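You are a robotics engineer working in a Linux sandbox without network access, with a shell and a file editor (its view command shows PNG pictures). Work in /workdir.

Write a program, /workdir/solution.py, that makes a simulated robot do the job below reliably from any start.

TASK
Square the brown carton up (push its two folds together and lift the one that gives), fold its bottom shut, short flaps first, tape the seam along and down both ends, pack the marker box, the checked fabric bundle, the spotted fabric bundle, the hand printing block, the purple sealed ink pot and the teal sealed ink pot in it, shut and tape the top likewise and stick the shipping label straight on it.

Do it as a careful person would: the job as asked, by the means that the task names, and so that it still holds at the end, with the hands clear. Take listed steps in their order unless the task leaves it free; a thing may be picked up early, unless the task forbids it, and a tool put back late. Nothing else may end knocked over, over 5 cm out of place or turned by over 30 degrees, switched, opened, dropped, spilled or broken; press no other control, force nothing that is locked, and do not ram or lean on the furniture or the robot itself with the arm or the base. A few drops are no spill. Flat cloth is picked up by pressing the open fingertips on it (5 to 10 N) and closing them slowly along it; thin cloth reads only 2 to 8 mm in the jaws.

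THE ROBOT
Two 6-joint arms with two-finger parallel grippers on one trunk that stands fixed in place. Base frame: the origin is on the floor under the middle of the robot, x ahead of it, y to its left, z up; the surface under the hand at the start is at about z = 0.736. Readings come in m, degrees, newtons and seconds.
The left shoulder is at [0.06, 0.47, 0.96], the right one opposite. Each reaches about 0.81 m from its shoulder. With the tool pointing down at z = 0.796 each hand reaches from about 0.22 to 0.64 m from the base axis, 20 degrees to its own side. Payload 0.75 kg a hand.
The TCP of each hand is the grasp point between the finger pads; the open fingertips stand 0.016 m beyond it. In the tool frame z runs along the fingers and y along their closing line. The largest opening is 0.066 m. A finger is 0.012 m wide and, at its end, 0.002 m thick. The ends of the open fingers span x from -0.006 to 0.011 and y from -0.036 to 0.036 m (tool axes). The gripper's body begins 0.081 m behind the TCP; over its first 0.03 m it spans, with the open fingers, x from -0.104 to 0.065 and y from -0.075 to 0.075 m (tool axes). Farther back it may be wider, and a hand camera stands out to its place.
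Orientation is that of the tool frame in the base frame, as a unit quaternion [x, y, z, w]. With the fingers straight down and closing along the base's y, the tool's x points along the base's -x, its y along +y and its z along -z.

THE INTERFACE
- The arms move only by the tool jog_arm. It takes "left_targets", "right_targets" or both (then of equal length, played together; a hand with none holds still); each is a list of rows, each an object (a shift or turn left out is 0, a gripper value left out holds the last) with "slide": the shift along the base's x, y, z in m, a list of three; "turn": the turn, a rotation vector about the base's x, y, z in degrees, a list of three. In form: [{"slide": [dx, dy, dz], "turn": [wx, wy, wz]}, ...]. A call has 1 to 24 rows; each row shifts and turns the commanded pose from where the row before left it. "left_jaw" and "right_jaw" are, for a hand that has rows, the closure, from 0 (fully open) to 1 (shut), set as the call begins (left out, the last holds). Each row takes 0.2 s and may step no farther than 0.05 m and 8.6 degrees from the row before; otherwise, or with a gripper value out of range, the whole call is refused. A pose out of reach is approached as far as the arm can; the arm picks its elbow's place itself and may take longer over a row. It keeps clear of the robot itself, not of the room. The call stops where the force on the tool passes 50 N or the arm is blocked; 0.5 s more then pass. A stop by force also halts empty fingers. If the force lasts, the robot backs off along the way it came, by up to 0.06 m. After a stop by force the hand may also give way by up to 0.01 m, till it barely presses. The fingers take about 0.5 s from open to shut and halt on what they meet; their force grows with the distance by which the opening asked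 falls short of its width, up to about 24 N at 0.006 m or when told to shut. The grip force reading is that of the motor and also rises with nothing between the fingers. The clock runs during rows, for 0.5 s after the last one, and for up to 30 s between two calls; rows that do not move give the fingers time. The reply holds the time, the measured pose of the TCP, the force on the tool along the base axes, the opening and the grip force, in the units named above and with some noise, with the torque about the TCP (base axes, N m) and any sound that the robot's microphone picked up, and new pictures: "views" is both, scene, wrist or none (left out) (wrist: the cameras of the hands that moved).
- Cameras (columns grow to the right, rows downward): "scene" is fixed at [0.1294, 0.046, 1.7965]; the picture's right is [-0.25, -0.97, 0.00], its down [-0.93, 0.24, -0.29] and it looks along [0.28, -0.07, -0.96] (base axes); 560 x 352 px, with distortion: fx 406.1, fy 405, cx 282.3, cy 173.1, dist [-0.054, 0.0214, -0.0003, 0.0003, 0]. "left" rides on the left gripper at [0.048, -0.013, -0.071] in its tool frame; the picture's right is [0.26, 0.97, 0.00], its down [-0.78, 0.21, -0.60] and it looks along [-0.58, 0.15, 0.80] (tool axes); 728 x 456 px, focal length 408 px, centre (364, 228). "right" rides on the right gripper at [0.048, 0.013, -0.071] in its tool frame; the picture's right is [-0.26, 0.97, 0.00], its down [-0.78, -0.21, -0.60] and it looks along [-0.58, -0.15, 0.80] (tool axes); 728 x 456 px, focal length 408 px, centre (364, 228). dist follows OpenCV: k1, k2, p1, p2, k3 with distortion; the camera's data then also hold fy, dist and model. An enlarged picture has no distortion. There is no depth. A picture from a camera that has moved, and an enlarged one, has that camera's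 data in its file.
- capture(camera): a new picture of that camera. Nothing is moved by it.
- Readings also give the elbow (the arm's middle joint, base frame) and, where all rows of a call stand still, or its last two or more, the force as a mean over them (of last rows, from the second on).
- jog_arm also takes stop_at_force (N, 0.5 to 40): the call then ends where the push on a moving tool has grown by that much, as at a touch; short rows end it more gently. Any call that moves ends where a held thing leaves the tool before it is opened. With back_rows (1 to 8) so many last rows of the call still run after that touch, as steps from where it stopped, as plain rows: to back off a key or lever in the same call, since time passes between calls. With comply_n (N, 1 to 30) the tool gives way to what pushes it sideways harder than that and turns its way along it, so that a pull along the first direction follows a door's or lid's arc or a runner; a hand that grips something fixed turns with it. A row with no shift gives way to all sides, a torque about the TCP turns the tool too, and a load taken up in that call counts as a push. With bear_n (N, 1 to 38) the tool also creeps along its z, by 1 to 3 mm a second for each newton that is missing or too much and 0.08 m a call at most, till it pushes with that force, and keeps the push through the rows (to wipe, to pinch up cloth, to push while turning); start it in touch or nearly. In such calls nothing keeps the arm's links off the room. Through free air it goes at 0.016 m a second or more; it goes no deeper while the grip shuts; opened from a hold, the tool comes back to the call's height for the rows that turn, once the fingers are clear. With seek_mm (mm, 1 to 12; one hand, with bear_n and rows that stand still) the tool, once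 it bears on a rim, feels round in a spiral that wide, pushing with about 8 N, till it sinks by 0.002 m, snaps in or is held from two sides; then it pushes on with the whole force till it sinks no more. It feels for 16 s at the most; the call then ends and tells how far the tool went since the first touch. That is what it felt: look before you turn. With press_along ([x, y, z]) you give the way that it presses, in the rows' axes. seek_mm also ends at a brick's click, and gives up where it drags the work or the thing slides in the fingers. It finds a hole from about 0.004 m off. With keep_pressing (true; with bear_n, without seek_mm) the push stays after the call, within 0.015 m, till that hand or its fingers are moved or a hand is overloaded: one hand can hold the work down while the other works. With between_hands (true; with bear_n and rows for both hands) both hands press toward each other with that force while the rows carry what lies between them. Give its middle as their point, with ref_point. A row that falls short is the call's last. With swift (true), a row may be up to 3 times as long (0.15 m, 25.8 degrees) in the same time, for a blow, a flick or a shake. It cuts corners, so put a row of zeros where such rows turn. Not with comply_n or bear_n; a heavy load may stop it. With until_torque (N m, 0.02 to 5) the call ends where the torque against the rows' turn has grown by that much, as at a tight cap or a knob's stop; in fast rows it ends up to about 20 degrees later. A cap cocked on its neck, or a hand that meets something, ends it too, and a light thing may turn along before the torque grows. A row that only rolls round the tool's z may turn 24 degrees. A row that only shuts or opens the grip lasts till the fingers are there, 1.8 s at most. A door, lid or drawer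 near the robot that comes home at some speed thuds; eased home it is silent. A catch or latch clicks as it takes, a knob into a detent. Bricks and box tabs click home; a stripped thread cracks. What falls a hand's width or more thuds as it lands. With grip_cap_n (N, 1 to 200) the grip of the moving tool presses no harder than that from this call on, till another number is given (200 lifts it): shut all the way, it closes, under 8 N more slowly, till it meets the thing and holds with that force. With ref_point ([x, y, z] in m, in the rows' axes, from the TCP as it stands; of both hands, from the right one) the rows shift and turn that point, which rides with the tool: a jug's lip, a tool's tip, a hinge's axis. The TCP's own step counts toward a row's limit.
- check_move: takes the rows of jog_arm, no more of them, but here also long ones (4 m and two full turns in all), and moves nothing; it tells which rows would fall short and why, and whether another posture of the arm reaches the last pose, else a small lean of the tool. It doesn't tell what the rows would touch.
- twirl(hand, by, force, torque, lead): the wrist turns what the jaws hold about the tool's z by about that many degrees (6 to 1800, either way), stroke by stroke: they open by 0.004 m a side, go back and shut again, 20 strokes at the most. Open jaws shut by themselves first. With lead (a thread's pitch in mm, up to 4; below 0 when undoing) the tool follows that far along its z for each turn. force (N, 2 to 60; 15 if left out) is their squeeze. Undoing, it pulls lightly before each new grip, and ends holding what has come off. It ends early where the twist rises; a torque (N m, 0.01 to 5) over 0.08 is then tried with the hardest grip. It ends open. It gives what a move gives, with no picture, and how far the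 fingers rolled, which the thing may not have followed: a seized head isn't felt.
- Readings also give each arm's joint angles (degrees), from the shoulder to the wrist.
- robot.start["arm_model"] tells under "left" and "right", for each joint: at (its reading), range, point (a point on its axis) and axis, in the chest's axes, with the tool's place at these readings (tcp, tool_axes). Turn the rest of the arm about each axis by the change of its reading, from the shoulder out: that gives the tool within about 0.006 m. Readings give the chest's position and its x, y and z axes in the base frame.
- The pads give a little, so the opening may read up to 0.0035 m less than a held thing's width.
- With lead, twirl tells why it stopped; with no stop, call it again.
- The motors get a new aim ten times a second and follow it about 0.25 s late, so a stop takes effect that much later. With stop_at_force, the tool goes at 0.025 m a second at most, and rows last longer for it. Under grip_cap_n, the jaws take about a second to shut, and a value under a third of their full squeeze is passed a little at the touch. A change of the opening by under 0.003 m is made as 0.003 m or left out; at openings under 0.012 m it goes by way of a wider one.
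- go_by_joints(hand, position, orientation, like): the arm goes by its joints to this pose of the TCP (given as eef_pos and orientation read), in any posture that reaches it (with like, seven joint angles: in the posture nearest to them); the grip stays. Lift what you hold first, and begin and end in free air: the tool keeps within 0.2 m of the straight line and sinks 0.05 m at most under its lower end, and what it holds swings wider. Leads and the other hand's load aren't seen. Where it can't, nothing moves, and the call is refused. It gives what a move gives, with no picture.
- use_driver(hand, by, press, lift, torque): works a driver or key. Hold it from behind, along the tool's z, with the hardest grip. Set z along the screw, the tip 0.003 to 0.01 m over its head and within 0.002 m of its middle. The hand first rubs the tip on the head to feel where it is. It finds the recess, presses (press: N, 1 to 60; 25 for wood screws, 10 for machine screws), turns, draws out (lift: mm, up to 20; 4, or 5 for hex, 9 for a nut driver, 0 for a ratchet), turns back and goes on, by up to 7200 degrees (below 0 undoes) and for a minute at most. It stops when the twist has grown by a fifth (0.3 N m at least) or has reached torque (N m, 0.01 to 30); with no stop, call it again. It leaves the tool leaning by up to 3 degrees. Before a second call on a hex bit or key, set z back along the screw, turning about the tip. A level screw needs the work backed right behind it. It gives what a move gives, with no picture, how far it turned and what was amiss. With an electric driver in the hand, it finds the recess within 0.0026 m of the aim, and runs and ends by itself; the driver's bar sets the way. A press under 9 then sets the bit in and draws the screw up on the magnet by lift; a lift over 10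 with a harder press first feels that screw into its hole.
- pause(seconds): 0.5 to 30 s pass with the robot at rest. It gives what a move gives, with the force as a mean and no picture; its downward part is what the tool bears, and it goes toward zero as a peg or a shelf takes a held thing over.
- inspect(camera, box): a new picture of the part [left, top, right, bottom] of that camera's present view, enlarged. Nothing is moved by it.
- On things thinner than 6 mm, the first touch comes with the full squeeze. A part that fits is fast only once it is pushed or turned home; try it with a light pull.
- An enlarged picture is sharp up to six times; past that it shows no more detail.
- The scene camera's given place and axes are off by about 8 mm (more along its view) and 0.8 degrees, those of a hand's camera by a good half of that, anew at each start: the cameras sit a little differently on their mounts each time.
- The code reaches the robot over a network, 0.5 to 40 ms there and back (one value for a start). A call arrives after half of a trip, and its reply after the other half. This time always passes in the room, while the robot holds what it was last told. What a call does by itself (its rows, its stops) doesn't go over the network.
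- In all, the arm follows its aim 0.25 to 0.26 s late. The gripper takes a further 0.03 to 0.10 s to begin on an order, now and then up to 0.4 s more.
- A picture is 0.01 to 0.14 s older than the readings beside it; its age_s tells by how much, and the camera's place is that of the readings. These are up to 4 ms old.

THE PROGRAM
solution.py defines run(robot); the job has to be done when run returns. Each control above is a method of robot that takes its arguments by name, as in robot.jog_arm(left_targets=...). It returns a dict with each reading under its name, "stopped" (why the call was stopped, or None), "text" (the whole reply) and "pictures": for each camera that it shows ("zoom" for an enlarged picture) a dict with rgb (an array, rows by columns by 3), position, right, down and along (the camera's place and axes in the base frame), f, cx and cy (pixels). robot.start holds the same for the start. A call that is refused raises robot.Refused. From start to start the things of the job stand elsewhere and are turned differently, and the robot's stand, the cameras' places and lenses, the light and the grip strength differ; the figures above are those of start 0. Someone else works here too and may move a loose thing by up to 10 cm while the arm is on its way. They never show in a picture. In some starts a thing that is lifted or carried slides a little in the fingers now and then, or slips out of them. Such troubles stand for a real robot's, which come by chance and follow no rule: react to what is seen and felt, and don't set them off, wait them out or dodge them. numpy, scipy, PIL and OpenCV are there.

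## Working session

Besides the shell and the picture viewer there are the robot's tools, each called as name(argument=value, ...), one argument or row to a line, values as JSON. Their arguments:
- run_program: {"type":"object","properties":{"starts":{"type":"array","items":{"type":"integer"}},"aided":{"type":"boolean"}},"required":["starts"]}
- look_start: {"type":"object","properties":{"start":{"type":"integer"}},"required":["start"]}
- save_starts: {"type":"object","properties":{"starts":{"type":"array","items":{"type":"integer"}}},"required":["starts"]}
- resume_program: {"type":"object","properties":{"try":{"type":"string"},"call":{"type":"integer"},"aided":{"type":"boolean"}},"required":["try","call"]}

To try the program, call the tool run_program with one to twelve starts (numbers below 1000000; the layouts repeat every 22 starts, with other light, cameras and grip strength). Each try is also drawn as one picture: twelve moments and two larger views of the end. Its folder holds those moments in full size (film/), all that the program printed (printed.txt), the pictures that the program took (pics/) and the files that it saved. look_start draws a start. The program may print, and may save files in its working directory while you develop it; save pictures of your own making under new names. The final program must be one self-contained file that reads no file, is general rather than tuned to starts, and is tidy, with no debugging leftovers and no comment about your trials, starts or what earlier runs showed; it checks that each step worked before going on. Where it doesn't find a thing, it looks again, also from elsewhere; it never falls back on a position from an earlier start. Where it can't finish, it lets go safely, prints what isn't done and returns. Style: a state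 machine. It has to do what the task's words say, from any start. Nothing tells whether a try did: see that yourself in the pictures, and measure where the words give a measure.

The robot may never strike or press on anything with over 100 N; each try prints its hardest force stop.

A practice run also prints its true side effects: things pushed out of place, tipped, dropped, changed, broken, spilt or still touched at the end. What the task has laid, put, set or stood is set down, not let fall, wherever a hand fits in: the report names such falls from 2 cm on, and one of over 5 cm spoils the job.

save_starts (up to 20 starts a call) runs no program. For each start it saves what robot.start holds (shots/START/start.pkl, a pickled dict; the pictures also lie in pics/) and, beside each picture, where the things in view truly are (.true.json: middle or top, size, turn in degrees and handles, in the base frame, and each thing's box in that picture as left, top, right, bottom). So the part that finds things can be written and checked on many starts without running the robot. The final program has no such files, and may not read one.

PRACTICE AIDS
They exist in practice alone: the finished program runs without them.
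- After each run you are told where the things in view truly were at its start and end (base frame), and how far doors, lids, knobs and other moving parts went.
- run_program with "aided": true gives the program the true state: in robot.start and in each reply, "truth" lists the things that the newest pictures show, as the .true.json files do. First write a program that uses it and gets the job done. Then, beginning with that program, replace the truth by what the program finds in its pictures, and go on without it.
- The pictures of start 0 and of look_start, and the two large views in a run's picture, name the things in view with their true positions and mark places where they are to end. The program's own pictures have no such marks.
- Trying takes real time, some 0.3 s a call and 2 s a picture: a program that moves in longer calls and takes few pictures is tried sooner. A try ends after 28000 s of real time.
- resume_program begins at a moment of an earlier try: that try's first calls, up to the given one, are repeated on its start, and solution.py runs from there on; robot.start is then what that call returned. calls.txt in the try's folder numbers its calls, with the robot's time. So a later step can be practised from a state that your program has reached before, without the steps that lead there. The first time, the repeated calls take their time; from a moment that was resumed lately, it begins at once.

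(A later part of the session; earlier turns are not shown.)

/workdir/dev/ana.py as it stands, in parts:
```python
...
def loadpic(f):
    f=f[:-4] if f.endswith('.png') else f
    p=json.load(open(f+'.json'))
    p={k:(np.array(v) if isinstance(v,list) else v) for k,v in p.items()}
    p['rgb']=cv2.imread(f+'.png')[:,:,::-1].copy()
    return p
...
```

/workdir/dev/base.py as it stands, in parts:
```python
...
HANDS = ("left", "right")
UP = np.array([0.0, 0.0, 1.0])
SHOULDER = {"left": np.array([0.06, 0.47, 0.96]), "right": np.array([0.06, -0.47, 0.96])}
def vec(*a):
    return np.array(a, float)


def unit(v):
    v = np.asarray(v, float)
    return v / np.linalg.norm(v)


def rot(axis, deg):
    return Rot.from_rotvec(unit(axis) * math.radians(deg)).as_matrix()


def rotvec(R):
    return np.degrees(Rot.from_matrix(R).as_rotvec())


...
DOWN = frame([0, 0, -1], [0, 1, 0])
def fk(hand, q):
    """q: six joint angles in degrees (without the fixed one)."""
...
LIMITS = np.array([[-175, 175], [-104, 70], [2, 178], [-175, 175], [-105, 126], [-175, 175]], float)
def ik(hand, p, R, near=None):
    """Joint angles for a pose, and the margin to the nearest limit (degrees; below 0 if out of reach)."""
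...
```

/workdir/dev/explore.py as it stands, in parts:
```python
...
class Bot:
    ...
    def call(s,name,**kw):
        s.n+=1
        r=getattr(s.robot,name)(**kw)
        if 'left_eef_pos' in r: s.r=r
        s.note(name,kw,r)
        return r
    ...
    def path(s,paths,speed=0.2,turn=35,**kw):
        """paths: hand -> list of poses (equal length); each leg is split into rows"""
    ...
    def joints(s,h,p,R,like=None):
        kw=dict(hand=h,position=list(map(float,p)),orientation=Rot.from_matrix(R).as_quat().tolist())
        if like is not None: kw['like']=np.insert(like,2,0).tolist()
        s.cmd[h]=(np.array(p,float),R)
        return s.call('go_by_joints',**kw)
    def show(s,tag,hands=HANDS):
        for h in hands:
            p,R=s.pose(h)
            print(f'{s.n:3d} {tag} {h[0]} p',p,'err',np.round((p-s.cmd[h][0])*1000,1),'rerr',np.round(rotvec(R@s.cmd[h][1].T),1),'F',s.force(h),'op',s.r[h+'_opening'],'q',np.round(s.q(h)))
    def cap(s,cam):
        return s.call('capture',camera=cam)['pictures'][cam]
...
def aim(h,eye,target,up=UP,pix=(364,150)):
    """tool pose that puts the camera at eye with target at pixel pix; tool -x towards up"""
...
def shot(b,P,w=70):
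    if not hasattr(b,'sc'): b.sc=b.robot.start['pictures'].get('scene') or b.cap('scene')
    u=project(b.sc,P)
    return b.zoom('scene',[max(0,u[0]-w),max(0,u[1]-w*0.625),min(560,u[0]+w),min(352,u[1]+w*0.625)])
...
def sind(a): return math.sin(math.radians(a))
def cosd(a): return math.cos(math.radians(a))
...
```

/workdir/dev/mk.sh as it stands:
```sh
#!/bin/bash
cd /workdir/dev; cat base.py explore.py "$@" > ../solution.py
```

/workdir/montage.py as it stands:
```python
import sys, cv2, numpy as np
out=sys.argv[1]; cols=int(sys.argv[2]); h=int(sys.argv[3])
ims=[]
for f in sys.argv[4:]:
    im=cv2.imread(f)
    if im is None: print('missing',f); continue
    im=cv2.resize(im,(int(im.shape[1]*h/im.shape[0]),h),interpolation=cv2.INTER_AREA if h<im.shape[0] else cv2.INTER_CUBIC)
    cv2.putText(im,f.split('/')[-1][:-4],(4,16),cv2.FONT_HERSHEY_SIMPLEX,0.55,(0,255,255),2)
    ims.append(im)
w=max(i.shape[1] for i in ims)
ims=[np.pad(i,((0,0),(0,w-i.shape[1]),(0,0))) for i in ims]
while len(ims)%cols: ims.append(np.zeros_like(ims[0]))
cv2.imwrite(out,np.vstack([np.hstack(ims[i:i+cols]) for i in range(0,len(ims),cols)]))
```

run_program(
  starts=[0],
  aided=true,
)

```text
start 0: the program ran to its end; ended at 14 s after 13 calls; force stops 1, the hardest at 50 N; side effects: none; picture: runs/007_start0/film.png
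truly, at the start (base frame, m): brown carton middle [0.433, 0.046, 0.738], turned -90.0 degrees; marker box middle [0.609, 0.271, 0.746], turned -94.0 degrees; brown carton inside top [0.388, 0.047, 0.824], turned -90.0 degrees; checked fabric bundle middle [0.354, 0.337, 0.752], turned -85.0 degrees; spotted fabric bundle middle [0.499, 0.336, 0.752], turned -85.0 degrees; hand printing block middle [0.509, 0.236, 0.757], turned -82.0 degrees; sealed ink pot middle [0.329, 0.237, 0.756], turned -70.0 degrees; sealed ink pot middle [0.419, 0.237, 0.756], turned -70.0 degrees; shipping label middle [0.425, -0.494, 0.811], turned -90.0 degrees; brown carton back bottom flap middle [0.338, -0.123, 0.747], turned to 0.0 degrees (shut 90.0, open 0.0); brown carton front bottom flap middle [0.339, 0.047, 0.738], turned to 0.0 degrees (shut 90.0, open 0.0); brown carton left bottom flap middle [0.343, 0.082, 0.744], turned to 0.0 degrees (shut 90.0, open 0.0); brown carton back wall middle [0.432, -0.123, 0.747], turned to 178.0 degrees (shut 90.0, open 0.0); tissue paper pack middle [0.555, 0.531, 0.751], turned -88.0 degrees; brown carton left wall middle [0.433, 0.082, 0.744], turned to 2.0 degrees (shut 90.0, open 0.0); brown carton back top flap middle [0.526, -0.124, 0.747], turned to 0.0 degrees (shut 90.0, open 0.0)
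truly, at the end (base frame, m): brown carton middle [0.431, 0.052, 0.738], turned -89.0 degrees; marker box middle [0.609, 0.271, 0.746], turned -94.0 degrees; brown carton inside top [0.386, 0.051, 0.824], turned -89.0 degrees; checked fabric bundle middle [0.354, 0.337, 0.752], turned -85.0 degrees; spotted fabric bundle middle [0.499, 0.336, 0.752], turned -85.0 degrees; hand printing block middle [0.509, 0.236, 0.757], turned -82.0 degrees; sealed ink pot middle [0.329, 0.237, 0.756], turned -70.0 degrees; sealed ink pot middle [0.419, 0.237, 0.756], turned -70.0 degrees; shipping label middle [0.425, -0.494, 0.811], turned -90.0 degrees; brown carton right wall middle [0.434, -0.153, 0.741], turned to 2.0 degrees (shut 90.0, open 0.0); brown carton left wall middle [0.43, 0.087, 0.744], turned to 2.0 degrees (shut 90.0, open 0.0); brown carton right bottom flap middle [0.344, -0.155, 0.741], turned to -0.0 degrees (shut 90.0, open 0.0); red tape gun middle [0.462, -0.36, 0.765], turned -2.0 degrees; brown carton back wall middle [0.434, -0.118, 0.747], turned to 178.0 degrees (shut 90.0, open 0.0); brown carton left bottom flap middle [0.341, 0.086, 0.744], turned to 0.0 degrees (shut 90.0, open 0.0); brown carton right top flap middle [0.524, -0.152, 0.741], turned to -0.0 degrees (shut 90.0, open 0.0)
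truly, parts that move: brown carton back bottom flap turns from 90 (shut) to 0 (open) degrees: 0 at the start, 0 to 0 on the way, 0 at the end; brown carton front bottom flap turns from 90 (shut) to 0 (open) degrees: 0 at the start, 0 to 0 on the way, 0 at the end; brown carton left bottom flap turns from 90 (shut) to 0 (open) degrees: 0 at the start, 0 to 0 on the way, 0 at the end; brown carton back wall turns from 90 (shut) to 0 (open) degrees: 178 at the start, 178 to 178 on the way, 178 at the end; brown carton left wall turns from 90 (shut) to 0 (open) degrees: 2 at the start, 2 to 2 on the way, 2 at the end; brown carton back top flap turns from 90 (shut) to 0 (open) degrees: 0 at the start, 0 to 0 on the way, 0 at the end; brown carton left top flap turns from 90 (shut) to 0 (open) degrees: 0 at the start, 0 to 0 on the way, 0 at the end; brown carton right wall turns from 90 (shut) to 0 (open) degrees: 2 at the start, 2 to 2 on the way, 2 at the end
]
  3 down r p [ 0.4214 -0.265   0.7723] err [-1.6  5.8 11.8] rerr [0.7 0.4 2.2] F [-0.4  1.5 10.8] op 0.0656 q [  18.   30.  112.   42.   38. -108.]
  4 down l p [0.4234 0.1939 0.7564] err [0.4 1.8 4.9] rerr [-0.7  0.5 -0.3] F [-2.2  1.1  7.7] op 0.0656 q [ 31.  36. 101.  23.  37. -77.]
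  4 down r p [ 0.4208 -0.2658  0.7613] err [-2.2  5.  10.8] rerr [0.5 0.5 2. ] F [-2.5  0.  11. ] op 0.0656 q [  18.   32.  112.   43.   37. -109.]
  5 down l p [0.4249 0.1937 0.7558] err [ 1.9  1.6 14.3] rerr [-1.2  0.5  0.4] F [-10.8   9.3  28.2] op 0.0634 q [ 31.  36. 101.  24.  37. -77.]
  5 down r p [ 0.4254 -0.2649  0.7591] err [ 2.4  5.9 18.6] rerr [ 1.  -0.9  2.7] F [-11.1  -3.6  25.6] op 0.0648 q [  18.   32.  112.   45.   36. -112.]
  6 up l p [0.4248 0.1937 0.7558] err [ 1.8  1.6 10.3] rerr [-1.2  0.5  0.4] F [-9.3  8.7 21.3] op 0.0636 q [ 31.  36. 101.  24.  37. -77.]
  6 up r p [ 0.4253 -0.2651  0.7591] err [ 2.3  5.7 14.6] rerr [ 0.9 -0.9  2.8] F [-10.   -2.1  19.9] op 0.0648 q [  18.   32.  112.   45.   36. -112.]
  7 in l p [0.4248 0.1932 0.7561] err [ 1.8  7.1 10.6] rerr [-1.   0.7  1.1] F [-17.4  14.1  22.3] op 0.0638 q [ 31.  36. 101.  23.  37. -76.]
  7 in r p [ 0.4254 -0.2634  0.7592] err [ 2.4  1.4 14.7] rerr [ 0.8 -0.5  2.2] F [-10.7  -3.3  17.8] op 0.0651 q [  18.   32.  112.   44.   36. -111.]
     left wall 2.0 [0.433, 0.082, 0.744]
  8 in l p [0.4252 0.1924 0.7565] err [ 2.2 12.3 11. ] rerr [-0.8  1.1  1.9] F [-19.7  17.4  25. ] op 0.0632 q [ 31.  36. 101.  23.  38. -74.]
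  8 in r p [ 0.4261 -0.2602  0.7582] err [ 3.1 -1.4 13.7] rerr [ 0.8 -0.3  1.6] F [-8.  -4.  16.3] op 0.0653 q [  18.   32.  112.   44.   36. -110.]
     left wall 2.0 [0.433, 0.082, 0.744]
  9 in l p [0.4259 0.1917 0.7565] err [ 2.9 17.6 11. ] rerr [-0.6  1.7  3.1] F [-25.6  22.6  31.3] op 0.0622 q [ 31.  36. 100.  22.  38. -72.]
  9 in r p [ 0.4264 -0.2563  0.757 ] err [ 3.4 -3.5 12.5] rerr [0.7 0.  1.1] F [-7.1 -4.8 16.5] op 0.0655 q [  19.   33.  111.   44.   36. -109.]
     left wall 2.0 [0.432, 0.084, 0.744]
  stopped: stopped in row 2 (left hand): the force on the tool passed its limit at 50 N (the readings are from after the stop); the commanded pose is now the measured one
 10 in l p [0.4252 0.1909 0.7573] err [0. 0. 0.] rerr [0. 0. 0.] F [0.  1.5 6.3] op 0.0643 q [ 31.  36. 100.  22.  39. -71.]
 10 in r p [ 0.4257 -0.2522  0.7556] err [0. 0. 0.] rerr [0. 0. 0.] F [ 2.7  1.2 -0.1] op 0.0658 q [  20.   33.  111.   44.   36. -108.]
     left wall 2.0 [0.43, 0.087, 0.744]
```

```bash
cd /workdir; d=$(ls -d runs/* | tail -1); python3 montage.py tmp/m.png 3 330 $(ls $d/pics/*right.png | tail -n 2) $d/pics/*zoom.png $(ls $d/pics/*left.png | tail -n 2) 
```

```text
(no output)
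```

View /workdir/tmp/m.png

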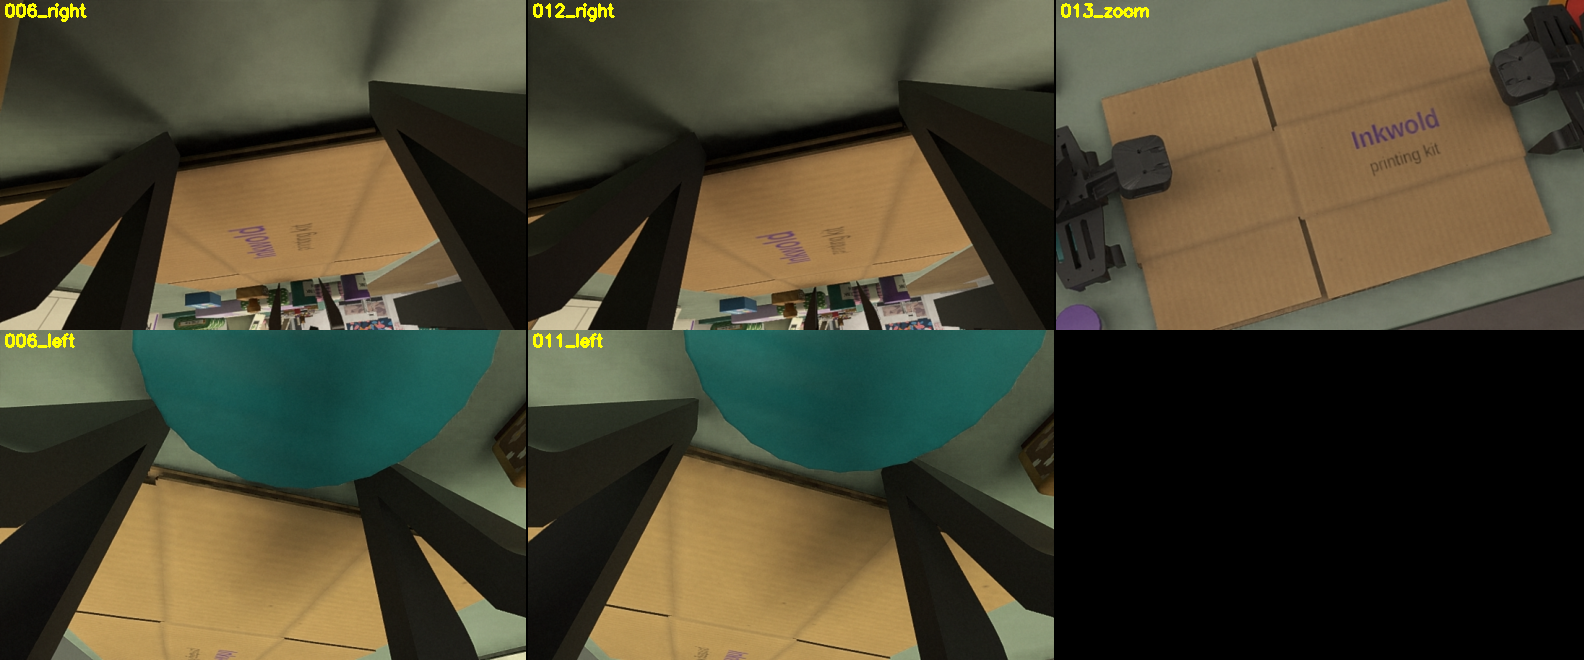

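```bash
cd /workdir/dev; cat > e5.py <<'E'

def hand_points(p,R):
    pts=[(0,0.036,0.016),(0,-0.036,0.016),(-0.105,0,-0.1),(0.07,0,-0.07),(0,0.075,-0.09),(0,-0.075,-0.09),(0,0,-0.2)]
    return p+np.array(pts)@R.T
def gen(h,n,seed):
    rng=np.random.default_rng(seed); s=1 if h=='left' else -1
    out=[]
    while len(out)<n:
        eye=vec(rng.uniform(0.25,0.52),s*rng.uniform(-0.1,0.42),rng.uniform(0.95,1.22))
        T=vec(rng.uniform(0.45,0.8),s*rng.uniform(-0.15,0.3),0.76)
        a=rng.uniform(0,360)
        p,R=aim(h,eye,T,vec(cosd(a),sind(a),0.2),pix=(364,200))
        q,m=ik(h,p,R)
        P=hand_points(p,R)
        if rng.random()<0.3:
            q=vec(q[0],q[1],q[2],(q[3]+360)%360-180,-q[4],(q[5]+360)%360-180)
            m=min(m,(q-LIMITS[:,0]).min(),(LIMITS[:,1]-q).min())
        if m<8 or P[:,2].min()<0.92 or P[:,0].max()>0.58 or P[:,0].min()<0.12 or abs(q[4])<12 or abs(q[3])>130: continue
        out.append((p,R,q))
    order=[out.pop(0)]
    while out:
        i=int(np.argmin([np.abs(o[2]-order[-1][2]).max() for o in out])); order.append(out.pop(i))
    return order
def main(b):
    park={'left':vec(0.25,0.55,1.1),'right':vec(0.25,-0.6,1.1)}
    for h in HANDS: b.joints(h,park[h],DOWN); b.show('park',[h])
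    for x in (0.4,0.6,0.8):
        for y in (0.5,0.25,0,-0.25,-0.5):
            shot(b,vec(x,y,0.76 if x<0.7 else 0.85),62)
    for h in HANDS:
        for p,R,q in gen(h,40,1):
            old=b.cmd[h]
            try: r=b.joints(h,p,R,like=q)
            except b.robot.Refused as e:
                b.cmd[h]=old; b.n-=1; print('refused',str(e)[:80]); continue
            if r['stopped']: print(r['stopped'])
            b.call('pause',seconds=0.5)
            b.cap(h)
        b.joints(h,park[h],DOWN,like=ik(h,park[h],DOWN)[0])
E
./mk.sh e5.py
```

```text
(no output)
```

run_program(
  starts=[0,12],
  aided=true,
)

```text
start 0: the program ran to its end; ended at 227 s after 259 calls; force stops 0; side effects: none; picture: runs/008_start0/film.png
truly, at the start (base frame, m): brown carton middle [0.433, 0.046, 0.738], turned -90.0 degrees; marker box middle [0.609, 0.271, 0.746], turned -94.0 degrees; brown carton inside top [0.388, 0.047, 0.824], turned -90.0 degrees; checked fabric bundle middle [0.354, 0.337, 0.752], turned -85.0 degrees; spotted fabric bundle middle [0.499, 0.336, 0.752], turned -85.0 degrees; hand printing block middle [0.509, 0.236, 0.757], turned -82.0 degrees; sealed ink pot middle [0.329, 0.237, 0.756], turned -70.0 degrees; sealed ink pot middle [0.419, 0.237, 0.756], turned -70.0 degrees; shipping label middle [0.425, -0.494, 0.811], turned -90.0 degrees; brown carton back bottom flap middle [0.338, -0.123, 0.747], turned to 0.0 degrees (shut 90.0, open 0.0); brown carton front bottom flap middle [0.339, 0.047, 0.738], turned to 0.0 degrees (shut 90.0, open 0.0); brown carton left bottom flap middle [0.343, 0.082, 0.744], turned to 0.0 degrees (shut 90.0, open 0.0); brown carton back wall middle [0.432, -0.123, 0.747],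 turned to 178.0 degrees (shut 90.0, open 0.0); tissue paper pack middle [0.555, 0.531, 0.751], turned -88.0 degrees; brown carton left wall middle [0.433, 0.082, 0.744], turned to 2.0 degrees (shut 90.0, open 0.0); brown carton back top flap middle [0.526, -0.124, 0.747], turned to 0.0 degrees (shut 90.0, open 0.0)
truly, at the end (base frame, m): brown carton middle [0.433, 0.046, 0.738], turned -90.0 degrees; marker box middle [0.609, 0.271, 0.746], turned -94.0 degrees; brown carton inside top [0.388, 0.047, 0.824], turned -90.0 degrees; checked fabric bundle middle [0.354, 0.337, 0.752], turned -85.0 degrees; spotted fabric bundle middle [0.499, 0.336, 0.752], turned -85.0 degrees; hand printing block middle [0.509, 0.236, 0.757], turned -82.0 degrees; sealed ink pot middle [0.329, 0.237, 0.756], turned -70.0 degrees; sealed ink pot middle [0.419, 0.237, 0.756], turned -70.0 degrees; shipping label middle [0.425, -0.494, 0.811], turned -90.0 degrees; label feeder middle [0.451, -0.494, 0.773], turned -90.0 degrees
truly, parts that move: brown carton back bottom flap turns from 90 (shut) to 0 (open) degrees: 0 at the start, 0 to 0 on the way, 0 at the end; brown carton front bottom flap turns from 90 (shut) to 0 (open) degrees: 0 at the start, 0 to 0 on the way, 0 at the end; brown carton left bottom flap turns from 90 (shut) to 0 (open) degrees: 0 at the start, 0 to 0 on the way, 0 at the end; brown carton back wall turns from 90 (shut) to 0 (open) degrees: 178 at the start, 178 to 178 on the way, 178 at the end; brown carton left wall turns from 90 (shut) to 0 (open) degrees: 2 at the start, 2 to 2 on the way, 2 at the end; brown carton back top flap turns from 90 (shut) to 0 (open) degrees: 0 at the start, 0 to 0 on the way, 0 at the end; brown carton front top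 flap turns from 90 (shut) to 0 (open) degrees: 0 at the start, 0 to 0 on the way, 0 at the end; brown carton left top flap turns from 90 (shut) to 0 (open) degrees: 0 at the start, 0 to 0 on the way, 0 at the end
  1 park l p [0.2523 0.551  1.0976] err [ 2.3  1.  -2.4] rerr [ 0.1  0.3 -0.1] F [6.6 3.  4. ] op 0.066 q [-23. -28. 109.  -0.  99. -23.]
  2 park r p [ 0.2514 -0.6008  1.0969] err [ 1.4 -0.8 -3.1] rerr [0.7 0.9 0.1] F [ 6.7 -3.2  5.9] op 0.066 q [-34. -23. 106.   0.  98. -34.]

start 12: the program ran to its end; ended at 227 s after 259 calls; force stops 0; side effects: none; picture: runs/008_start12/film.png
truly, at the start (base frame, m): brown carton middle [0.443, 0.05, 0.737], turned -95.0 degrees; marker box middle [0.66, 0.324, 0.745], turned -117.0 degrees; brown carton inside top [0.399, 0.054, 0.823], turned -95.0 degrees; checked fabric bundle middle [0.37, 0.404, 0.751], turned -99.0 degrees; spotted fabric bundle middle [0.518, 0.383, 0.751], turned -104.0 degrees; hand printing block middle [0.563, 0.268, 0.756], turned -95.0 degrees; sealed ink pot middle [0.333, 0.282, 0.755], turned -96.0 degrees; sealed ink pot middle [0.442, 0.253, 0.755], turned -49.0 degrees; shipping label middle [0.4, -0.496, 0.81], turned -99.0 degrees; brown carton back bottom flap middle [0.335, -0.111, 0.746], turned to 0.0 degrees (shut 90.0, open 0.0); brown carton back wall middle [0.428, -0.119, 0.746], turned to 178.0 degrees (shut 90.0, open 0.0); brown carton front bottom flap middle [0.35, 0.058, 0.737], turned to 0.0 degrees (shut 90.0, open 0.0); brown carton left bottom flap middle [0.357, 0.093, 0.744], turned to 0.0 degrees (shut 90.0, open 0.0); brown carton left wall middle [0.446, 0.085, 0.744], turned to 2.0 degrees (shut 90.0, open 0.0);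 brown carton back top flap middle [0.521, -0.128, 0.746], turned to 0.0 degrees (shut 90.0, open 0.0); brown carton front top flap middle [0.537, 0.042, 0.737], turned to 0.0 degrees (shut 90.0, open 0.0)
truly, at the end (base frame, m): brown carton middle [0.443, 0.05, 0.737], turned -95.0 degrees; marker box middle [0.66, 0.324, 0.745], turned -117.0 degrees; brown carton inside top [0.399, 0.054, 0.823], turned -95.0 degrees; checked fabric bundle middle [0.37, 0.404, 0.751], turned -99.0 degrees; spotted fabric bundle middle [0.518, 0.383, 0.751], turned -104.0 degrees; hand printing block middle [0.563, 0.268, 0.756], turned -95.0 degrees; sealed ink pot middle [0.333, 0.282, 0.755], turned -96.0 degrees; sealed ink pot middle [0.442, 0.253, 0.755], turned -49.0 degrees; shipping label middle [0.4, -0.496, 0.81], turned -99.0 degrees; label feeder middle [0.426, -0.5, 0.772], turned -99.0 degrees
truly, parts that move: brown carton back bottom flap turns from 90 (shut) to 0 (open) degrees: 0 at the start, 0 to 0 on the way, 0 at the end; brown carton back wall turns from 90 (shut) to 0 (open) degrees: 178 at the start, 178 to 178 on the way, 178 at the end; brown carton front bottom flap turns from 90 (shut) to 0 (open) degrees: 0 at the start, 0 to 0 on the way, 0 at the end; brown carton left bottom flap turns from 90 (shut) to 0 (open) degrees: 0 at the start, 0 to 0 on the way, 0 at the end; brown carton left wall turns from 90 (shut) to 0 (open) degrees: 2 at the start, 2 to 2 on the way, 2 at the end; brown carton back top flap turns from 90 (shut) to 0 (open) degrees: 0 at the start, 0 to 0 on the way, 0 at the end; brown carton front top flap turns from 90 (shut) to 0 (open) degrees: 0 at the start, 0 to 0 on the way, 0 at the end; brown carton left top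 flap turns from 90 (shut) to 0 (open) degrees: 0 at the start, 0 to 0 on the way, 0 at the end
  1 park l p [0.2523 0.5502 1.0976] err [ 2.3  0.2 -2.4] rerr [-0.2  0.2 -0.1] F [6.3 2.6 3.7] op 0.066 q [-23. -28. 109.   0.  99. -23.]
  2 park r p [ 0.2518 -0.6003  1.0965] err [ 1.8 -0.3 -3.5] rerr [ 0.7  0.9 -0.2] F [ 6.9 -3.4  5.2] op 0.066 q [-34. -23. 106.   0.  98. -34.]
```

```bash
cd /workdir/dev; df -h /workdir | tail -1; cat > t.py <<'E'
exec(open('/workdir/dev/ana.py').read())
import matplotlib
E
python3 t.py; pip list 2>/dev/null | head -30; cat > t.py <<'E'
exec(open('/workdir/dev/ana.py').read())
for d in sorted(glob.glob('/workdir/runs/008*')):
  log=pickle.load(open(d+'/log.pkl','rb'))
  def jac(h,q):
    p,R,_,_=fk(h,q); J=np.zeros((6,6))
    for i in range(6):
        dq=q.copy(); dq[i]+=0.01
        p2,R2,_,_=fk(h,dq); J[:3,i]=(p2-p)/math.radians(0.01); J[3:,i]=rotvec(R2@R.T)/0.01
    return J
  for h in HANDS:
    E=[];T=[];D=[];prev=None
    for i,e in enumerate(log):
        if e['name']=='pause' and log[i-1]['kw']['hand']==h:
            r=e['r']; q=np.delete(r[h+'_joint angles'],2)
            qm=ik(h,np.array(r[h+'_eef_pos']),Rot.from_quat(r[h+'_orientation']).as_matrix(),q)[0]
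            qc=ik(h,*e['cmd'][h],q)[0]
            tau=jac(h,q).T@np.r_[r[h+'_ft_force'],r[h+'_ft_torque']]
            if prev is not None: E.append(qm-qc);T.append(tau);D.append(np.sign(qm-prev))
            prev=qm
    E,T,D=map(np.array,(E,T,D))
    print(h)
    for j in range(6):
        k=np.polyfit(np.radians(E[:,j]),T[:,j],1); res=T[:,j]-np.polyval(k,np.radians(E[:,j]))
        print(' j',j,'K',k.round(2),'res',res.std().round(3),'err+ %.2f(%.2f) err- %.2f(%.2f)'%(E[D[:,j]>0,j].mean(),E[D[:,j]>0,j].std(),E[D[:,j]<0,j].mean(),E[D[:,j]<0,j].std()),'tau+ %.2f(%.2f) tau- %.2f(%.2f)'%(T[D[:,j]>0,j].mean(),T[D[:,j]>0,j].std(),T[D[:,j]<0,j].mean(),T[D[:,j]<0,j].std()))
print(log[20]['r']['text'])
E
python3 t.py
```

```text
/dev/vda        252G  1.6G   80G   2% /
left
 j 0 K [83.16 -0.31] res 1.227 err+ -0.09(0.05) err- 0.14(0.12) tau+ -0.69(1.27) tau- 0.08(1.12)
 j 1 K [63.71 -0.25] res 1.115 err+ 0.28(0.34) err- 1.21(0.40) tau+ 0.09(1.34) tau- 1.07(1.04)
 j 2 K [278.76  -2.34] res 0.993 err+ 0.05(0.13) err- 0.98(0.26) tau+ -2.33(0.72) tau- 2.67(1.06)
 j 3 K [15.35  0.05] res 0.438 err+ -0.16(0.33) err- 0.23(0.23) tau+ -0.00(0.40) tau- 0.12(0.48)
 j 4 K [-65.19   0.07] res 1.86 err+ -0.24(0.26) err- 0.19(0.16) tau+ 0.31(1.91) tau- -0.11(1.84)
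 j 5 K [-2.09  0.01] res 0.057 err+ -0.18(0.31) err- 0.23(0.22) tau+ 0.01(0.06) tau- -0.00(0.06)
right
 j 0 K [33.28  0.19] res 1.205 err+ -0.08(0.12) err- 0.11(0.11) tau+ 0.05(1.40) tau- 0.36(0.92)
 j 1 K [51.11 -0.2 ] res 0.79 err+ 0.30(0.14) err- 1.24(0.40) tau+ 0.09(0.85) tau- 0.90(0.84)
 j 2 K [269.87  -2.09] res 1.28 err+ 0.07(0.14) err- 0.87(0.28) tau+ -2.23(0.80) tau- 2.47(0.98)
 j 3 K [14.89 -0.08] res 0.474 err+ -0.04(0.38) err- 0.07(0.35) tau+ -0.03(0.46) tau- -0.12(0.50)
 j 4 K [-79.14  -0.02] res 1.752 err+ -0.18(0.24) err- 0.19(0.17) tau+ 0.33(1.75) tau- -0.40(1.77)
 j 5 K [ 0.08 -0.  ] res 0.041 err+ -0.19(0.26) err- 0.23(0.27) tau+ 0.01(0.04) tau- -0.01(0.04)
left
 j 0 K [89.28 -0.39] res 1.122 err+ -0.08(0.08) err- 0.13(0.12) tau+ -0.88(1.10) tau- 0.10(0.99)
 j 1 K [70.71 -0.39] res 1.166 err+ 0.35(0.39) err- 1.19(0.43) tau+ 0.01(1.37) tau- 1.11(1.12)
 j 2 K [282.45  -2.22] res 1.194 err+ 0.07(0.12) err- 0.92(0.21) tau+ -2.10(0.98) tau- 2.57(1.10)
 j 3 K [-3.42  0.04] res 0.407 err+ -0.15(0.33) err- 0.07(0.49) tau+ -0.01(0.40) tau- 0.09(0.41)
 j 4 K [-74.33   0.11] res 1.861 err+ -0.19(0.22) err- 0.17(0.14) tau+ 0.34(1.92) tau- -0.08(1.84)
 j 5 K [ 3.42 -0.  ] res 0.058 err+ 0.09(0.46) err- 0.19(0.33) tau+ 0.01(0.06) tau- -0.00(0.06)
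right
 j 0 K [31.86  0.13] res 1.19 err+ -0.05(0.12) err- 0.10(0.10) tau+ -0.05(1.34) tau- 0.36(0.96)
 j 1 K [48.71 -0.23] res 0.785 err+ 0.28(0.19) err- 1.24(0.43) tau+ -0.06(0.91) tau- 0.88(0.68)
 j 2 K [292.94  -2.44] res 1.215 err+ 0.12(0.16) err- 0.85(0.23) tau+ -2.20(0.85) tau- 2.27(1.14)
 j 3 K [19.97 -0.08] res 0.399 err+ -0.09(0.34) err- 0.15(0.26) tau+ -0.06(0.40) tau- -0.09(0.43)
 j 4 K [-20.26  -0.1 ] res 1.785 err+ -0.25(0.24) err- 0.24(0.17) tau+ 0.22(1.79) tau- -0.46(1.71)
 j 5 K [ 1.66 -0.01] res 0.049 err+ -0.20(0.22) err- 0.14(0.27) tau+ -0.00(0.05) tau- -0.00(0.05)
takenTraceback (most recent call last):
  File "/workdir/dev/t.py", line 2, in <module>
    import matplotlib
ModuleNotFoundError: No module named 'matplotlib'
```

```bash
cd /workdir/dev; cat > sfm.py <<'E'
exec(open('/workdir/dev/ana.py').read())
import scipy.sparse as sp, scipy.sparse.linalg as spl
def load_all(d):
    log=pickle.load(open(d+'/log.pkl','rb'))
    ents=[(e,k) for e in log[1:] for k in e['pics']]
    files=sorted([f for f in glob.glob(d+'/pics/*.png') if not os.path.basename(f).startswith('000')],key=lambda f:int(os.path.basename(f).split('_')[0]))
    V=[]
    for (e,k),f in zip(ents,files):
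        p=loadpic(f); assert np.allclose(p['position'],e['pics'][k]['position'],atol=2e-4),f
        i=[id(x) for x in log].index(id(e))
        rr=[x for x in log[:i+1] if 'left_eef_pos' in x['r']][-1]
        V.append(dict(pic=p,cam=k,r=rr['r'],cmd=rr['cmd'],f=f))
    return V,log
def camR(p):
    u,_,vt=np.linalg.svd(np.column_stack([p['right'],p['down'],p['along']])); return u@vt
def sfm(d):
    V,log=load_all(d)
    sift=cv2.SIFT_create(1500,contrastThreshold=0.025)
    for v in V:
        g=cv2.cvtColor(v['pic']['rgb'],cv2.COLOR_RGB2GRAY)
        m=(cv2.erode(cv2.morphologyEx(g,cv2.MORPH_CLOSE,np.ones((15,15),np.uint8)),np.ones((9,9),np.uint8))>45).astype(np.uint8)
        k,ds=sift.detectAndCompute(g,m)
        uv=np.array([x.pt for x in k]).reshape(-1,2)+0.25
        v['x']=(uv-[v['pic']['cx'],v['pic']['cy']])/v['pic']['f']
        v['d']=np.sqrt(ds/ds.sum(1,keepdims=True)) if ds is not None else np.zeros((0,128),np.float32)
        v['R']=camR(v['pic']); v['p']=v['pic']['position']
    par={}
    def find(a):
        while par.setdefault(a,a)!=a: par[a]=par[par[a]]; a=par[a]
        return a
    for i,a in enumerate(V):
        for j,b in enumerate(V[:i]):
            if len(a['d'])<10 or len(b['d'])<10 or a['cam']==b['cam']=='zoom': continue
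            S=a['d']@b['d'].T; o=np.argpartition(-S,1,axis=1)[:,:2]; s=np.take_along_axis(S,o,1)
            dd=np.sqrt(np.maximum(2-2*s,0)); ok=(dd[:,0]<0.72*dd[:,1])&(S.argmax(0)[o[:,0]]==np.arange(len(S)))
            ia=np.nonzero(ok)[0]; ib=o[ia,0]
            if len(ia)<10: continue
            ra=np.c_[a['x'][ia],np.ones(len(ia))]@a['R'].T; rb=np.c_[b['x'][ib],np.ones(len(ia))]@b['R'].T
            n=np.cross(ra,rb); n/=np.linalg.norm(n,axis=1,keepdims=True)
            g=np.abs(n@(a['p']-b['p']))<0.07
            ia,ib=ia[g],ib[g]
            if len(ia)<10: continue
            E,inl=cv2.findEssentialMat(a['x'][ia],b['x'][ib],np.eye(3),cv2.RANSAC,0.999,1.0/408)
            if inl is None or inl.sum()<10: continue
            for x,y in zip(ia[inl.ravel()>0],ib[inl.ravel()>0]): par[find((i,x))]=find((j,y))
    tr={}
    for k in list(par): tr.setdefault(find(k),[]).append(k)
    obs=[];X=[]
    for t in tr.values():
        if len({i for i,_ in t})<len(t) or len(t)<3: continue
        A=np.zeros((3,3));bb=np.zeros(3)
        for i,x in t:
            r=unit(V[i]['R']@np.r_[V[i]['x'][x],1]); M=np.eye(3)-np.outer(r,r); A+=M; bb+=M@V[i]['p']
        if np.linalg.eigvalsh(A)[0]<0.01: continue
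        P=np.linalg.solve(A,bb)
        if P[2]<0.6 or P[2]>1.4 or P[0]>1.4 or P[0]<0.3: continue
        for i,x in t: obs.append((i,len(X),*V[i]['x'][x]))
        X.append(P)
    obs=np.array(obs);X=np.array(X); ci=obs[:,0].astype(int);pi=obs[:,1].astype(int);xy=obs[:,2:]
    grp=np.array([0 if v['cam']=='zoom' else i for i,v in enumerate(V)]); G=len(V)
    Rs=np.array([v['R'] for v in V]);ps=np.array([v['p'] for v in V]);R0=Rs.copy();p0=ps.copy()
    f=np.array([min(v['pic']['f'],900) for v in V])[ci]; g=grp[ci]
    for it in range(40):
        c=max(1.0,30*0.75**it)
        dd=X[pi]-ps[g]; Y=np.einsum('nji,nj->ni',Rs[g],dd); z=Y[:,2]
        r=(Y[:,:2]/z[:,None]-xy)*f[:,None]; e=np.linalg.norm(r,axis=1); w=np.sqrt(1/(1+(e/c)**2))*(z>0.03)
        Jp=np.zeros((len(z),2,3));Jp[:,0,0]=Jp[:,1,1]=1/z;Jp[:,:,2]=-Y[:,:2]/z[:,None]**2;Jp*=(f*w)[:,None,None]
        JX=np.einsum('nab,ncb->nac',Jp,Rs[g]); Jw=np.cross(JX,dd[:,None,:])
        rows=np.repeat(np.arange(2*len(z)),9); cols=np.concatenate([6*g[:,None]+np.arange(6),6*G+3*pi[:,None]+np.arange(3)],1)
        J=sp.csr_matrix((np.concatenate([-JX,Jw,JX],2).ravel(),(rows,np.repeat(cols,2,0).ravel())),shape=(2*len(z),6*G+3*len(X)))
        pw=np.r_[np.tile([1/0.02**2]*3+[1/0.06**2]*3,G),np.full(3*len(X),10.0)]
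        pr=np.r_[np.concatenate([ps-p0,Rot.from_matrix(Rs@R0.transpose(0,2,1)).as_rotvec()],1).ravel(),np.zeros(3*len(X))]
        H=(J.T@J+sp.diags(pw)).tocsr(); gr=J.T@(r*w[:,None]).ravel()+pw*pr
        n=6*G; Hpp=H[n:,n:].tobsr((3,3)); Hi=sp.bsr_matrix((np.linalg.inv(Hpp.data),Hpp.indices,Hpp.indptr)).tocsr(); W=H[:n,n:]
        dc=np.linalg.solve((H[:n,:n]-W@Hi@W.T).toarray(),-(gr[:n]-W@(Hi@gr[n:]))); dx=Hi@(-gr[n:]-W.T@dc)
        dc=dc.reshape(-1,6); ps=ps+dc[:,:3]; Rs=Rot.from_rotvec(dc[:,3:]).as_matrix()@Rs; X=X+dx.reshape(-1,3)
    print('obs',len(e),'median',np.median(e),'inl',(e<1.5).mean())
    for i,v in enumerate(V):
        v['Rt']=Rs[grp[i]];v['pt']=ps[grp[i]];v['n']=int(((g==grp[i])&(e<1.5)).sum()); v.pop('d'); v['pic'].pop('rgb')
    good=np.array([((pi==k)&(e<1)).sum()>=4 for k in range(len(X))])
    pickle.dump((V,X[good],log[0]['r']['truth']),open(d+'/sfm.pkl','wb'))
if __name__=='__main__':
    for d in sys.argv[1:]: sfm(d)
E
time python3 sfm.py ../runs/008*; cat > t.py <<'E'
exec(open('/workdir/dev/ana.py').read())
V,X,T=pickle.load(open('/workdir/runs/008_start0/sfm.pkl','rb'))
for v in V[14:55:2]:
    h=v['cam']
    if h=='zoom': print(v['n'],v['pt']-v['p'],rotvec(v['Rt']@v['R'].T)); continue
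    Rm=Rot.from_quat(v['r'][h+'_orientation']).as_matrix(); pm=np.array(v['r'][h+'_eef_pos'])
    D=v['Rt']@v['R'].T; tcp=v['pt']+D@(pm-v['p'])
    print(v['n'],np.round(np.delete(v['r'][h+'_joint angles'],2)),np.round((tcp-pm)*1000,1),np.round(rotvec(D),1),np.round(Rm.T@rotvec(D),1))
E
python3 t.py
```

```text
obs 10581 median 0.29699843206885285 inl 0.8855495699839334
obs 13953 median 0.31868634829855097 inl 0.8952913351967319
485 [0.0052 0.0073 0.0127] [-0.0647  0.1524 -1.1169]
59 [ 58.  26.  89. 105. -56. 131.] [ -4.9 -10.2   0.2] [ 1.  -0.8 -2.4] [-1.9 -0.1  1.9]
69 [ 16. -54. 152.  75.  17. 130.] [-4.2  0.6 -3. ] [ 2.1  0.5 -2. ] [-0.7 -2.1  1.9]
91 [ 41.  -8. 123.  39.  17.  62.] [-3.9  2.  -3.1] [ 2.1 -0.3 -1.7] [-1.6 -0.   2.2]
133 [ 41.  -4. 115.  -8.  41.  98.] [-0.2  4.7  0.4] [ 2.3 -0.5 -1.3] [-0.9 -1.2  2.2]
67 [46. 38. 55.  4. 62. 80.] [-0.1  1.7 -3.4] [ 2.4 -0.9 -0.8] [-1.4 -1.6  1.6]
113 [33. 22. 70. 11. 84. 15.] [ 2.9  2.2 -1.3] [ 2.2 -0.5 -0.9] [-2.2  0.4  0.9]
81 [ 23.  18.  86.  -2.  66. -20.] [2.2 0.8 0.7] [ 2.1  0.1 -1.3] [-1.2  1.4  1.6]
65 [ 41. -10. 126.   2.  36. -24.] [-1.9  0.2  1.3] [ 1.7 -0.5 -1.7] [-0.3  0.9  2.3]
116 [ 24. -22. 120.  -1.  66. -58.] [-0.4  3.3  3.7] [ 2.   0.1 -1.1] [0.  1.6 1.6]
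120 [ 54.   3. 102. -51.  80. -48.] [-0.2 -3.5  4.5] [ 1.5 -1.  -1.1] [-1.2  1.2  1.2]
119 [ 22.  11.  70. -16.  83. -75.] [1.7 0.3 2.5] [ 1.9  0.2 -0.4] [0.3 1.6 1.1]
53 [ 52.  19.  55. -10. 104. -52.] [ 0.3 -1.5  3.2] [ 1.5 -0.7 -0.3] [-0.4  1.6  0.5]
56 [ 63.  15.  93. -58.  47. -73.] [-6.1 -4.1  0.5] [ 1.4 -1.1 -1.3] [-0.4  0.6  2.1]
61 [ 47. -29. 138. -63.  19. -88.] [-4.8  0.2  0.1] [ 1.9 -0.6 -1.2] [-0.1 -0.4  2.3]
130 [ 35. -12. 132. -52.  48.  -7.] [ 1.2 -1.6  4.3] [ 1.8 -0.5 -1.7] [-1.2  0.   2.3]
180 [ 45.  24.  47. -19. 114.  14.] [ 3.2 -0.4  4.3] [ 1.9 -0.8 -0.1] [-2.1 -0.   0.1]
137 [ 70.  44.  56. 106. -82.  29.] [-6.6 -6.4  2.7] [ 0.9 -1.3 -1.4] [1.  1.6 0.9]
62 [ 51.  40.  38. -30.  78. 166.] [-3.6  1.5  0.7] [ 2.1 -0.6  0. ] [ 1.3 -1.2  1.3]
142 [  -7.   22.  102. -107.  -91.  158.] [-0.2  2.1 -9. ] [ 2.1  0.6 -1.3] [-2.4  0.9 -0.4]
52 [  68.   -2.  110.  -45.   21. -161.] [-5.4  1.9 -1.3] [ 1.6 -1.2 -1.1] [-0.1 -0.4  2.2]
real	0m58.493s
user	1m39.658s
sys	0m1.878s
```

```bash
cd /workdir/dev; cat > fit.py <<'E'
exec(open('/workdir/dev/ana.py').read())
from scipy.optimize import least_squares
def chain(h,q):
    s=-1.0 if h=='left' else 1.0; Y=vec(0,1,0)
    R0=rot(UP,s*q[0]);Ru=R0@rot(Y,q[1]);el=SHOULDER[h]+Ru@vec(.06,0,.3);Rf=Ru@rot(Y,q[2]);w=el+Rf@vec(0,0,.3)
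    R3=Rf@rot(UP,s*q[3]);R4=R3@rot(Y,q[4]);R=R4@rot(UP,s*q[5])
    ax=[s*UP,R0@Y,R0@Y,s*Rf[:,2],R3@Y,s*R[:,2]];pt=[SHOULDER[h]]*2+[el,w,w,w]
    ms=[(1,0.8,(SHOULDER[h]+el)/2+0.04*Ru[:,2]),(2,0.33,el+Rf[:,2]*0.11),(3,0.42,el+Rf[:,2]*0.25),(4,0.12,w+R[:,2]*0.047),(5,0.55,w+R@vec(-0.012,0,0.10))]
    tau=np.array([sum(np.dot(np.cross(c-pt[j],-9.81*m*UP),ax[j]) for k,m,c in ms if k>=j) for j in range(6)])
    return ax,pt,tau
def data(d):
    V,X,T=pickle.load(open(d+'/sfm.pkl','rb')); D=[]; prev={}
    for v in V:
        h=v['cam']
        if h=='zoom': continue
        Rm=Rot.from_quat(v['r'][h+'_orientation']).as_matrix(); pm=np.array(v['r'][h+'_eef_pos']); q=np.delete(v['r'][h+'_joint angles'],2)
        ax,pt,tau=chain(h,q); dr=np.sign(q-prev.get(h,q)); prev[h]=q
        J=np.array([np.r_[np.cross(a,v['p']-p),a] for a,p in zip(ax,pt)]).T
        if v['n']>=45: D.append(dict(h=h,q=q,J=J,tau=tau,dr=dr,Rm=Rm,pm=pm,pc=v['p'],e=np.r_[v['pt']-v['p'],np.radians(rotvec(v['Rt']@v['R'].T))]))
    return D
def skew(a): return np.array([[0,-a[2],a[1]],[a[2],0,-a[0]],[-a[1],a[0],0]])
def rigid(p): return np.block([[np.eye(3),-skew(p)],[np.zeros((3,3)),np.eye(3)]])
def fit(D,terms):
    A=[];y=[];names=[]
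    W=np.array([1000]*3+[57.3*3]*3)
    for d in D:
        cols={}
        G=rigid(d['pc']-vec(.45,0,.75))
        for i in range(6): cols[f'gauge{i}']=G[:,i]*(0.001 if i<3 else 1/57.3)
        cols['scale']=np.r_[d['pc']-vec(.45,0,.75),0,0,0]*0.01
        for h in HANDS:
            on=float(d['h']==h); n=h[0]
            for i in range(6):
                Jd=d['J'][:,i]/57.3
                cols[f'{n}off{i}']=on*Jd
                if 'comp' in terms and i>0: cols[f'{n}comp{i}']=on*Jd*d['tau'][i]
                if 'sgn' in terms and i>0: cols[f'{n}sgn{i}']=on*Jd*np.tanh(d['tau'][i]/0.05)
                if 'dir' in terms: cols[f'{n}dir{i}']=on*Jd*d['dr'][i]
                cols[f'{n}cam{i}']=on*(np.r_[d['Rm'][:,i]*0.001,0,0,0] if i<3 else np.r_[0,0,0,d['Rm'][:,i-3]/57.3])
                if 'base' in terms and i!=5: cols[f'{n}base{i}']=on*rigid(d['pc']-SHOULDER[h])[:,i]*(0.001 if i<3 else 1/57.3)
        names=list(cols); A.append(np.array(list(cols.values())).T*W[:,None]); y.append(d['e']*W)
    A=np.vstack(A);y=np.concatenate(y);w=np.ones(len(y))
    for it in range(10):
        x=np.linalg.solve((A*w[:,None]).T@A+0.01*np.eye(A.shape[1]),(A*w[:,None]).T@y); r=y-A@x; w=1/(1+(r/2)**2)
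    r=r.reshape(-1,6)
    print(terms,'robust rms mm',(1.48*np.median(np.abs(r[:,:3]),0)).round(2),'deg',(1.48*np.median(np.abs(r[:,3:]),0)/3).round(2))
    return dict(zip(names,x)),r
def showx(x):
    g={}
    for k,v in x.items(): g.setdefault(k.rstrip('0123456789'),[]).append(round(float(v),2))
    for k,v in g.items(): print('   ',k,v)
if __name__=='__main__':
  for d in sorted(glob.glob('/workdir/runs/008*')):
    D=data(d); print(len(D))
    for t in ([],['base'],['comp'],['comp','sgn'],['comp','dir'],['comp','sgn','dir'],['comp','sgn','dir','base']): x,r=fit(D,t)
    showx(x)
E
python3 fit.py
```

```text
76
[] robust rms mm [0.62 0.54 0.48] deg [0.06 0.12 0.08]
['base'] robust rms mm [0.32 0.32 0.35] deg [0.04 0.05 0.03]
['comp'] robust rms mm [0.58 0.46 0.44] deg [0.07 0.08 0.07]
['comp', 'sgn'] robust rms mm [0.56 0.44 0.42] deg [0.06 0.08 0.07]
['comp', 'dir'] robust rms mm [0.55 0.42 0.43] deg [0.07 0.08 0.07]
['comp', 'sgn', 'dir'] robust rms mm [0.57 0.41 0.4 ] deg [0.07 0.08 0.07]
['comp', 'sgn', 'dir', 'base'] robust rms mm [0.3  0.31 0.37] deg [0.05 0.05 0.03]
    gauge [0.58, 0.74, -0.41, -0.08, 0.12, -0.02]
    scale [1.18]
    loff [0.86, 0.37, 0.02, -2.06, 0.49, 0.1]
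    ldir [-0.0, -0.01, -0.02, -0.01, 0.01, -0.01]
    lcam [-3.26, 0.07, -1.88, -0.07, -0.34, 0.03]
    lbase [-0.05, -1.12, -0.05, 0.19, 0.22]
    lcomp [0.01, -0.03, 0.06, 0.0, -0.84]
    lsgn [-0.07, 0.02, -0.04, -0.02, 0.02]
    roff [0.27, -0.06, -0.09, -1.42, 1.67, -0.45]
    rdir [0.01, -0.01, -0.0, -0.0, 0.0, -0.01]
    rcam [-1.23, -2.15, 2.27, 0.21, 0.19, -0.42]
    rbase [0.63, 1.86, -0.36, -0.11, 0.61]
    rcomp [0.0, 0.03, 0.17, -0.02, -0.47]
    rsgn [-0.06, -0.09, -0.01, 0.0, 0.04]
79
[] robust rms mm [0.75 0.65 0.69] deg [0.1  0.14 0.1 ]
['base'] robust rms mm [0.41 0.37 0.45] deg [0.05 0.07 0.07]
['comp'] robust rms mm [0.76 0.64 0.71] deg [0.09 0.12 0.1 ]
['comp', 'sgn'] robust rms mm [0.72 0.54 0.62] deg [0.06 0.13 0.09]
['comp', 'dir'] robust rms mm [0.7  0.58 0.7 ] deg [0.07 0.13 0.1 ]
['comp', 'sgn', 'dir'] robust rms mm [0.68 0.57 0.65] deg [0.07 0.12 0.1 ]
['comp', 'sgn', 'dir', 'base'] robust rms mm [0.36 0.3  0.42] deg [0.05 0.07 0.06]
    gauge [1.09, -0.66, -0.81, -1.72, 0.41, 1.56]
    scale [0.64]
    loff [3.07, -0.36, 0.01, -7.87, -0.4, 0.92]
    ldir [-0.01, -0.03, -0.03, -0.01, 0.01, 0.01]
    lcam [2.19, -0.8, -7.56, -0.38, 0.17, 0.35]
    lbase [0.49, -3.14, -0.69, 0.52, 1.07]
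    lcomp [0.01, -0.02, 0.01, -0.02, -0.47]
    lsgn [0.14, 0.01, -0.02, -0.09, 0.03]
    roff [-0.73, 0.04, 0.03, 0.55, 2.11, 0.41]
    rdir [0.01, -0.01, -0.0, 0.02, -0.01, 0.02]
    rcam [1.24, 0.6, 0.93, 0.05, -0.46, 0.2]
    rbase [0.6, 2.48, -0.12, 0.0, 0.86]
    rcomp [-0.0, 0.05, -0.11, 0.04, 0.49]
    rsgn [0.04, 0.03, 0.03, 0.0, -0.03]
```

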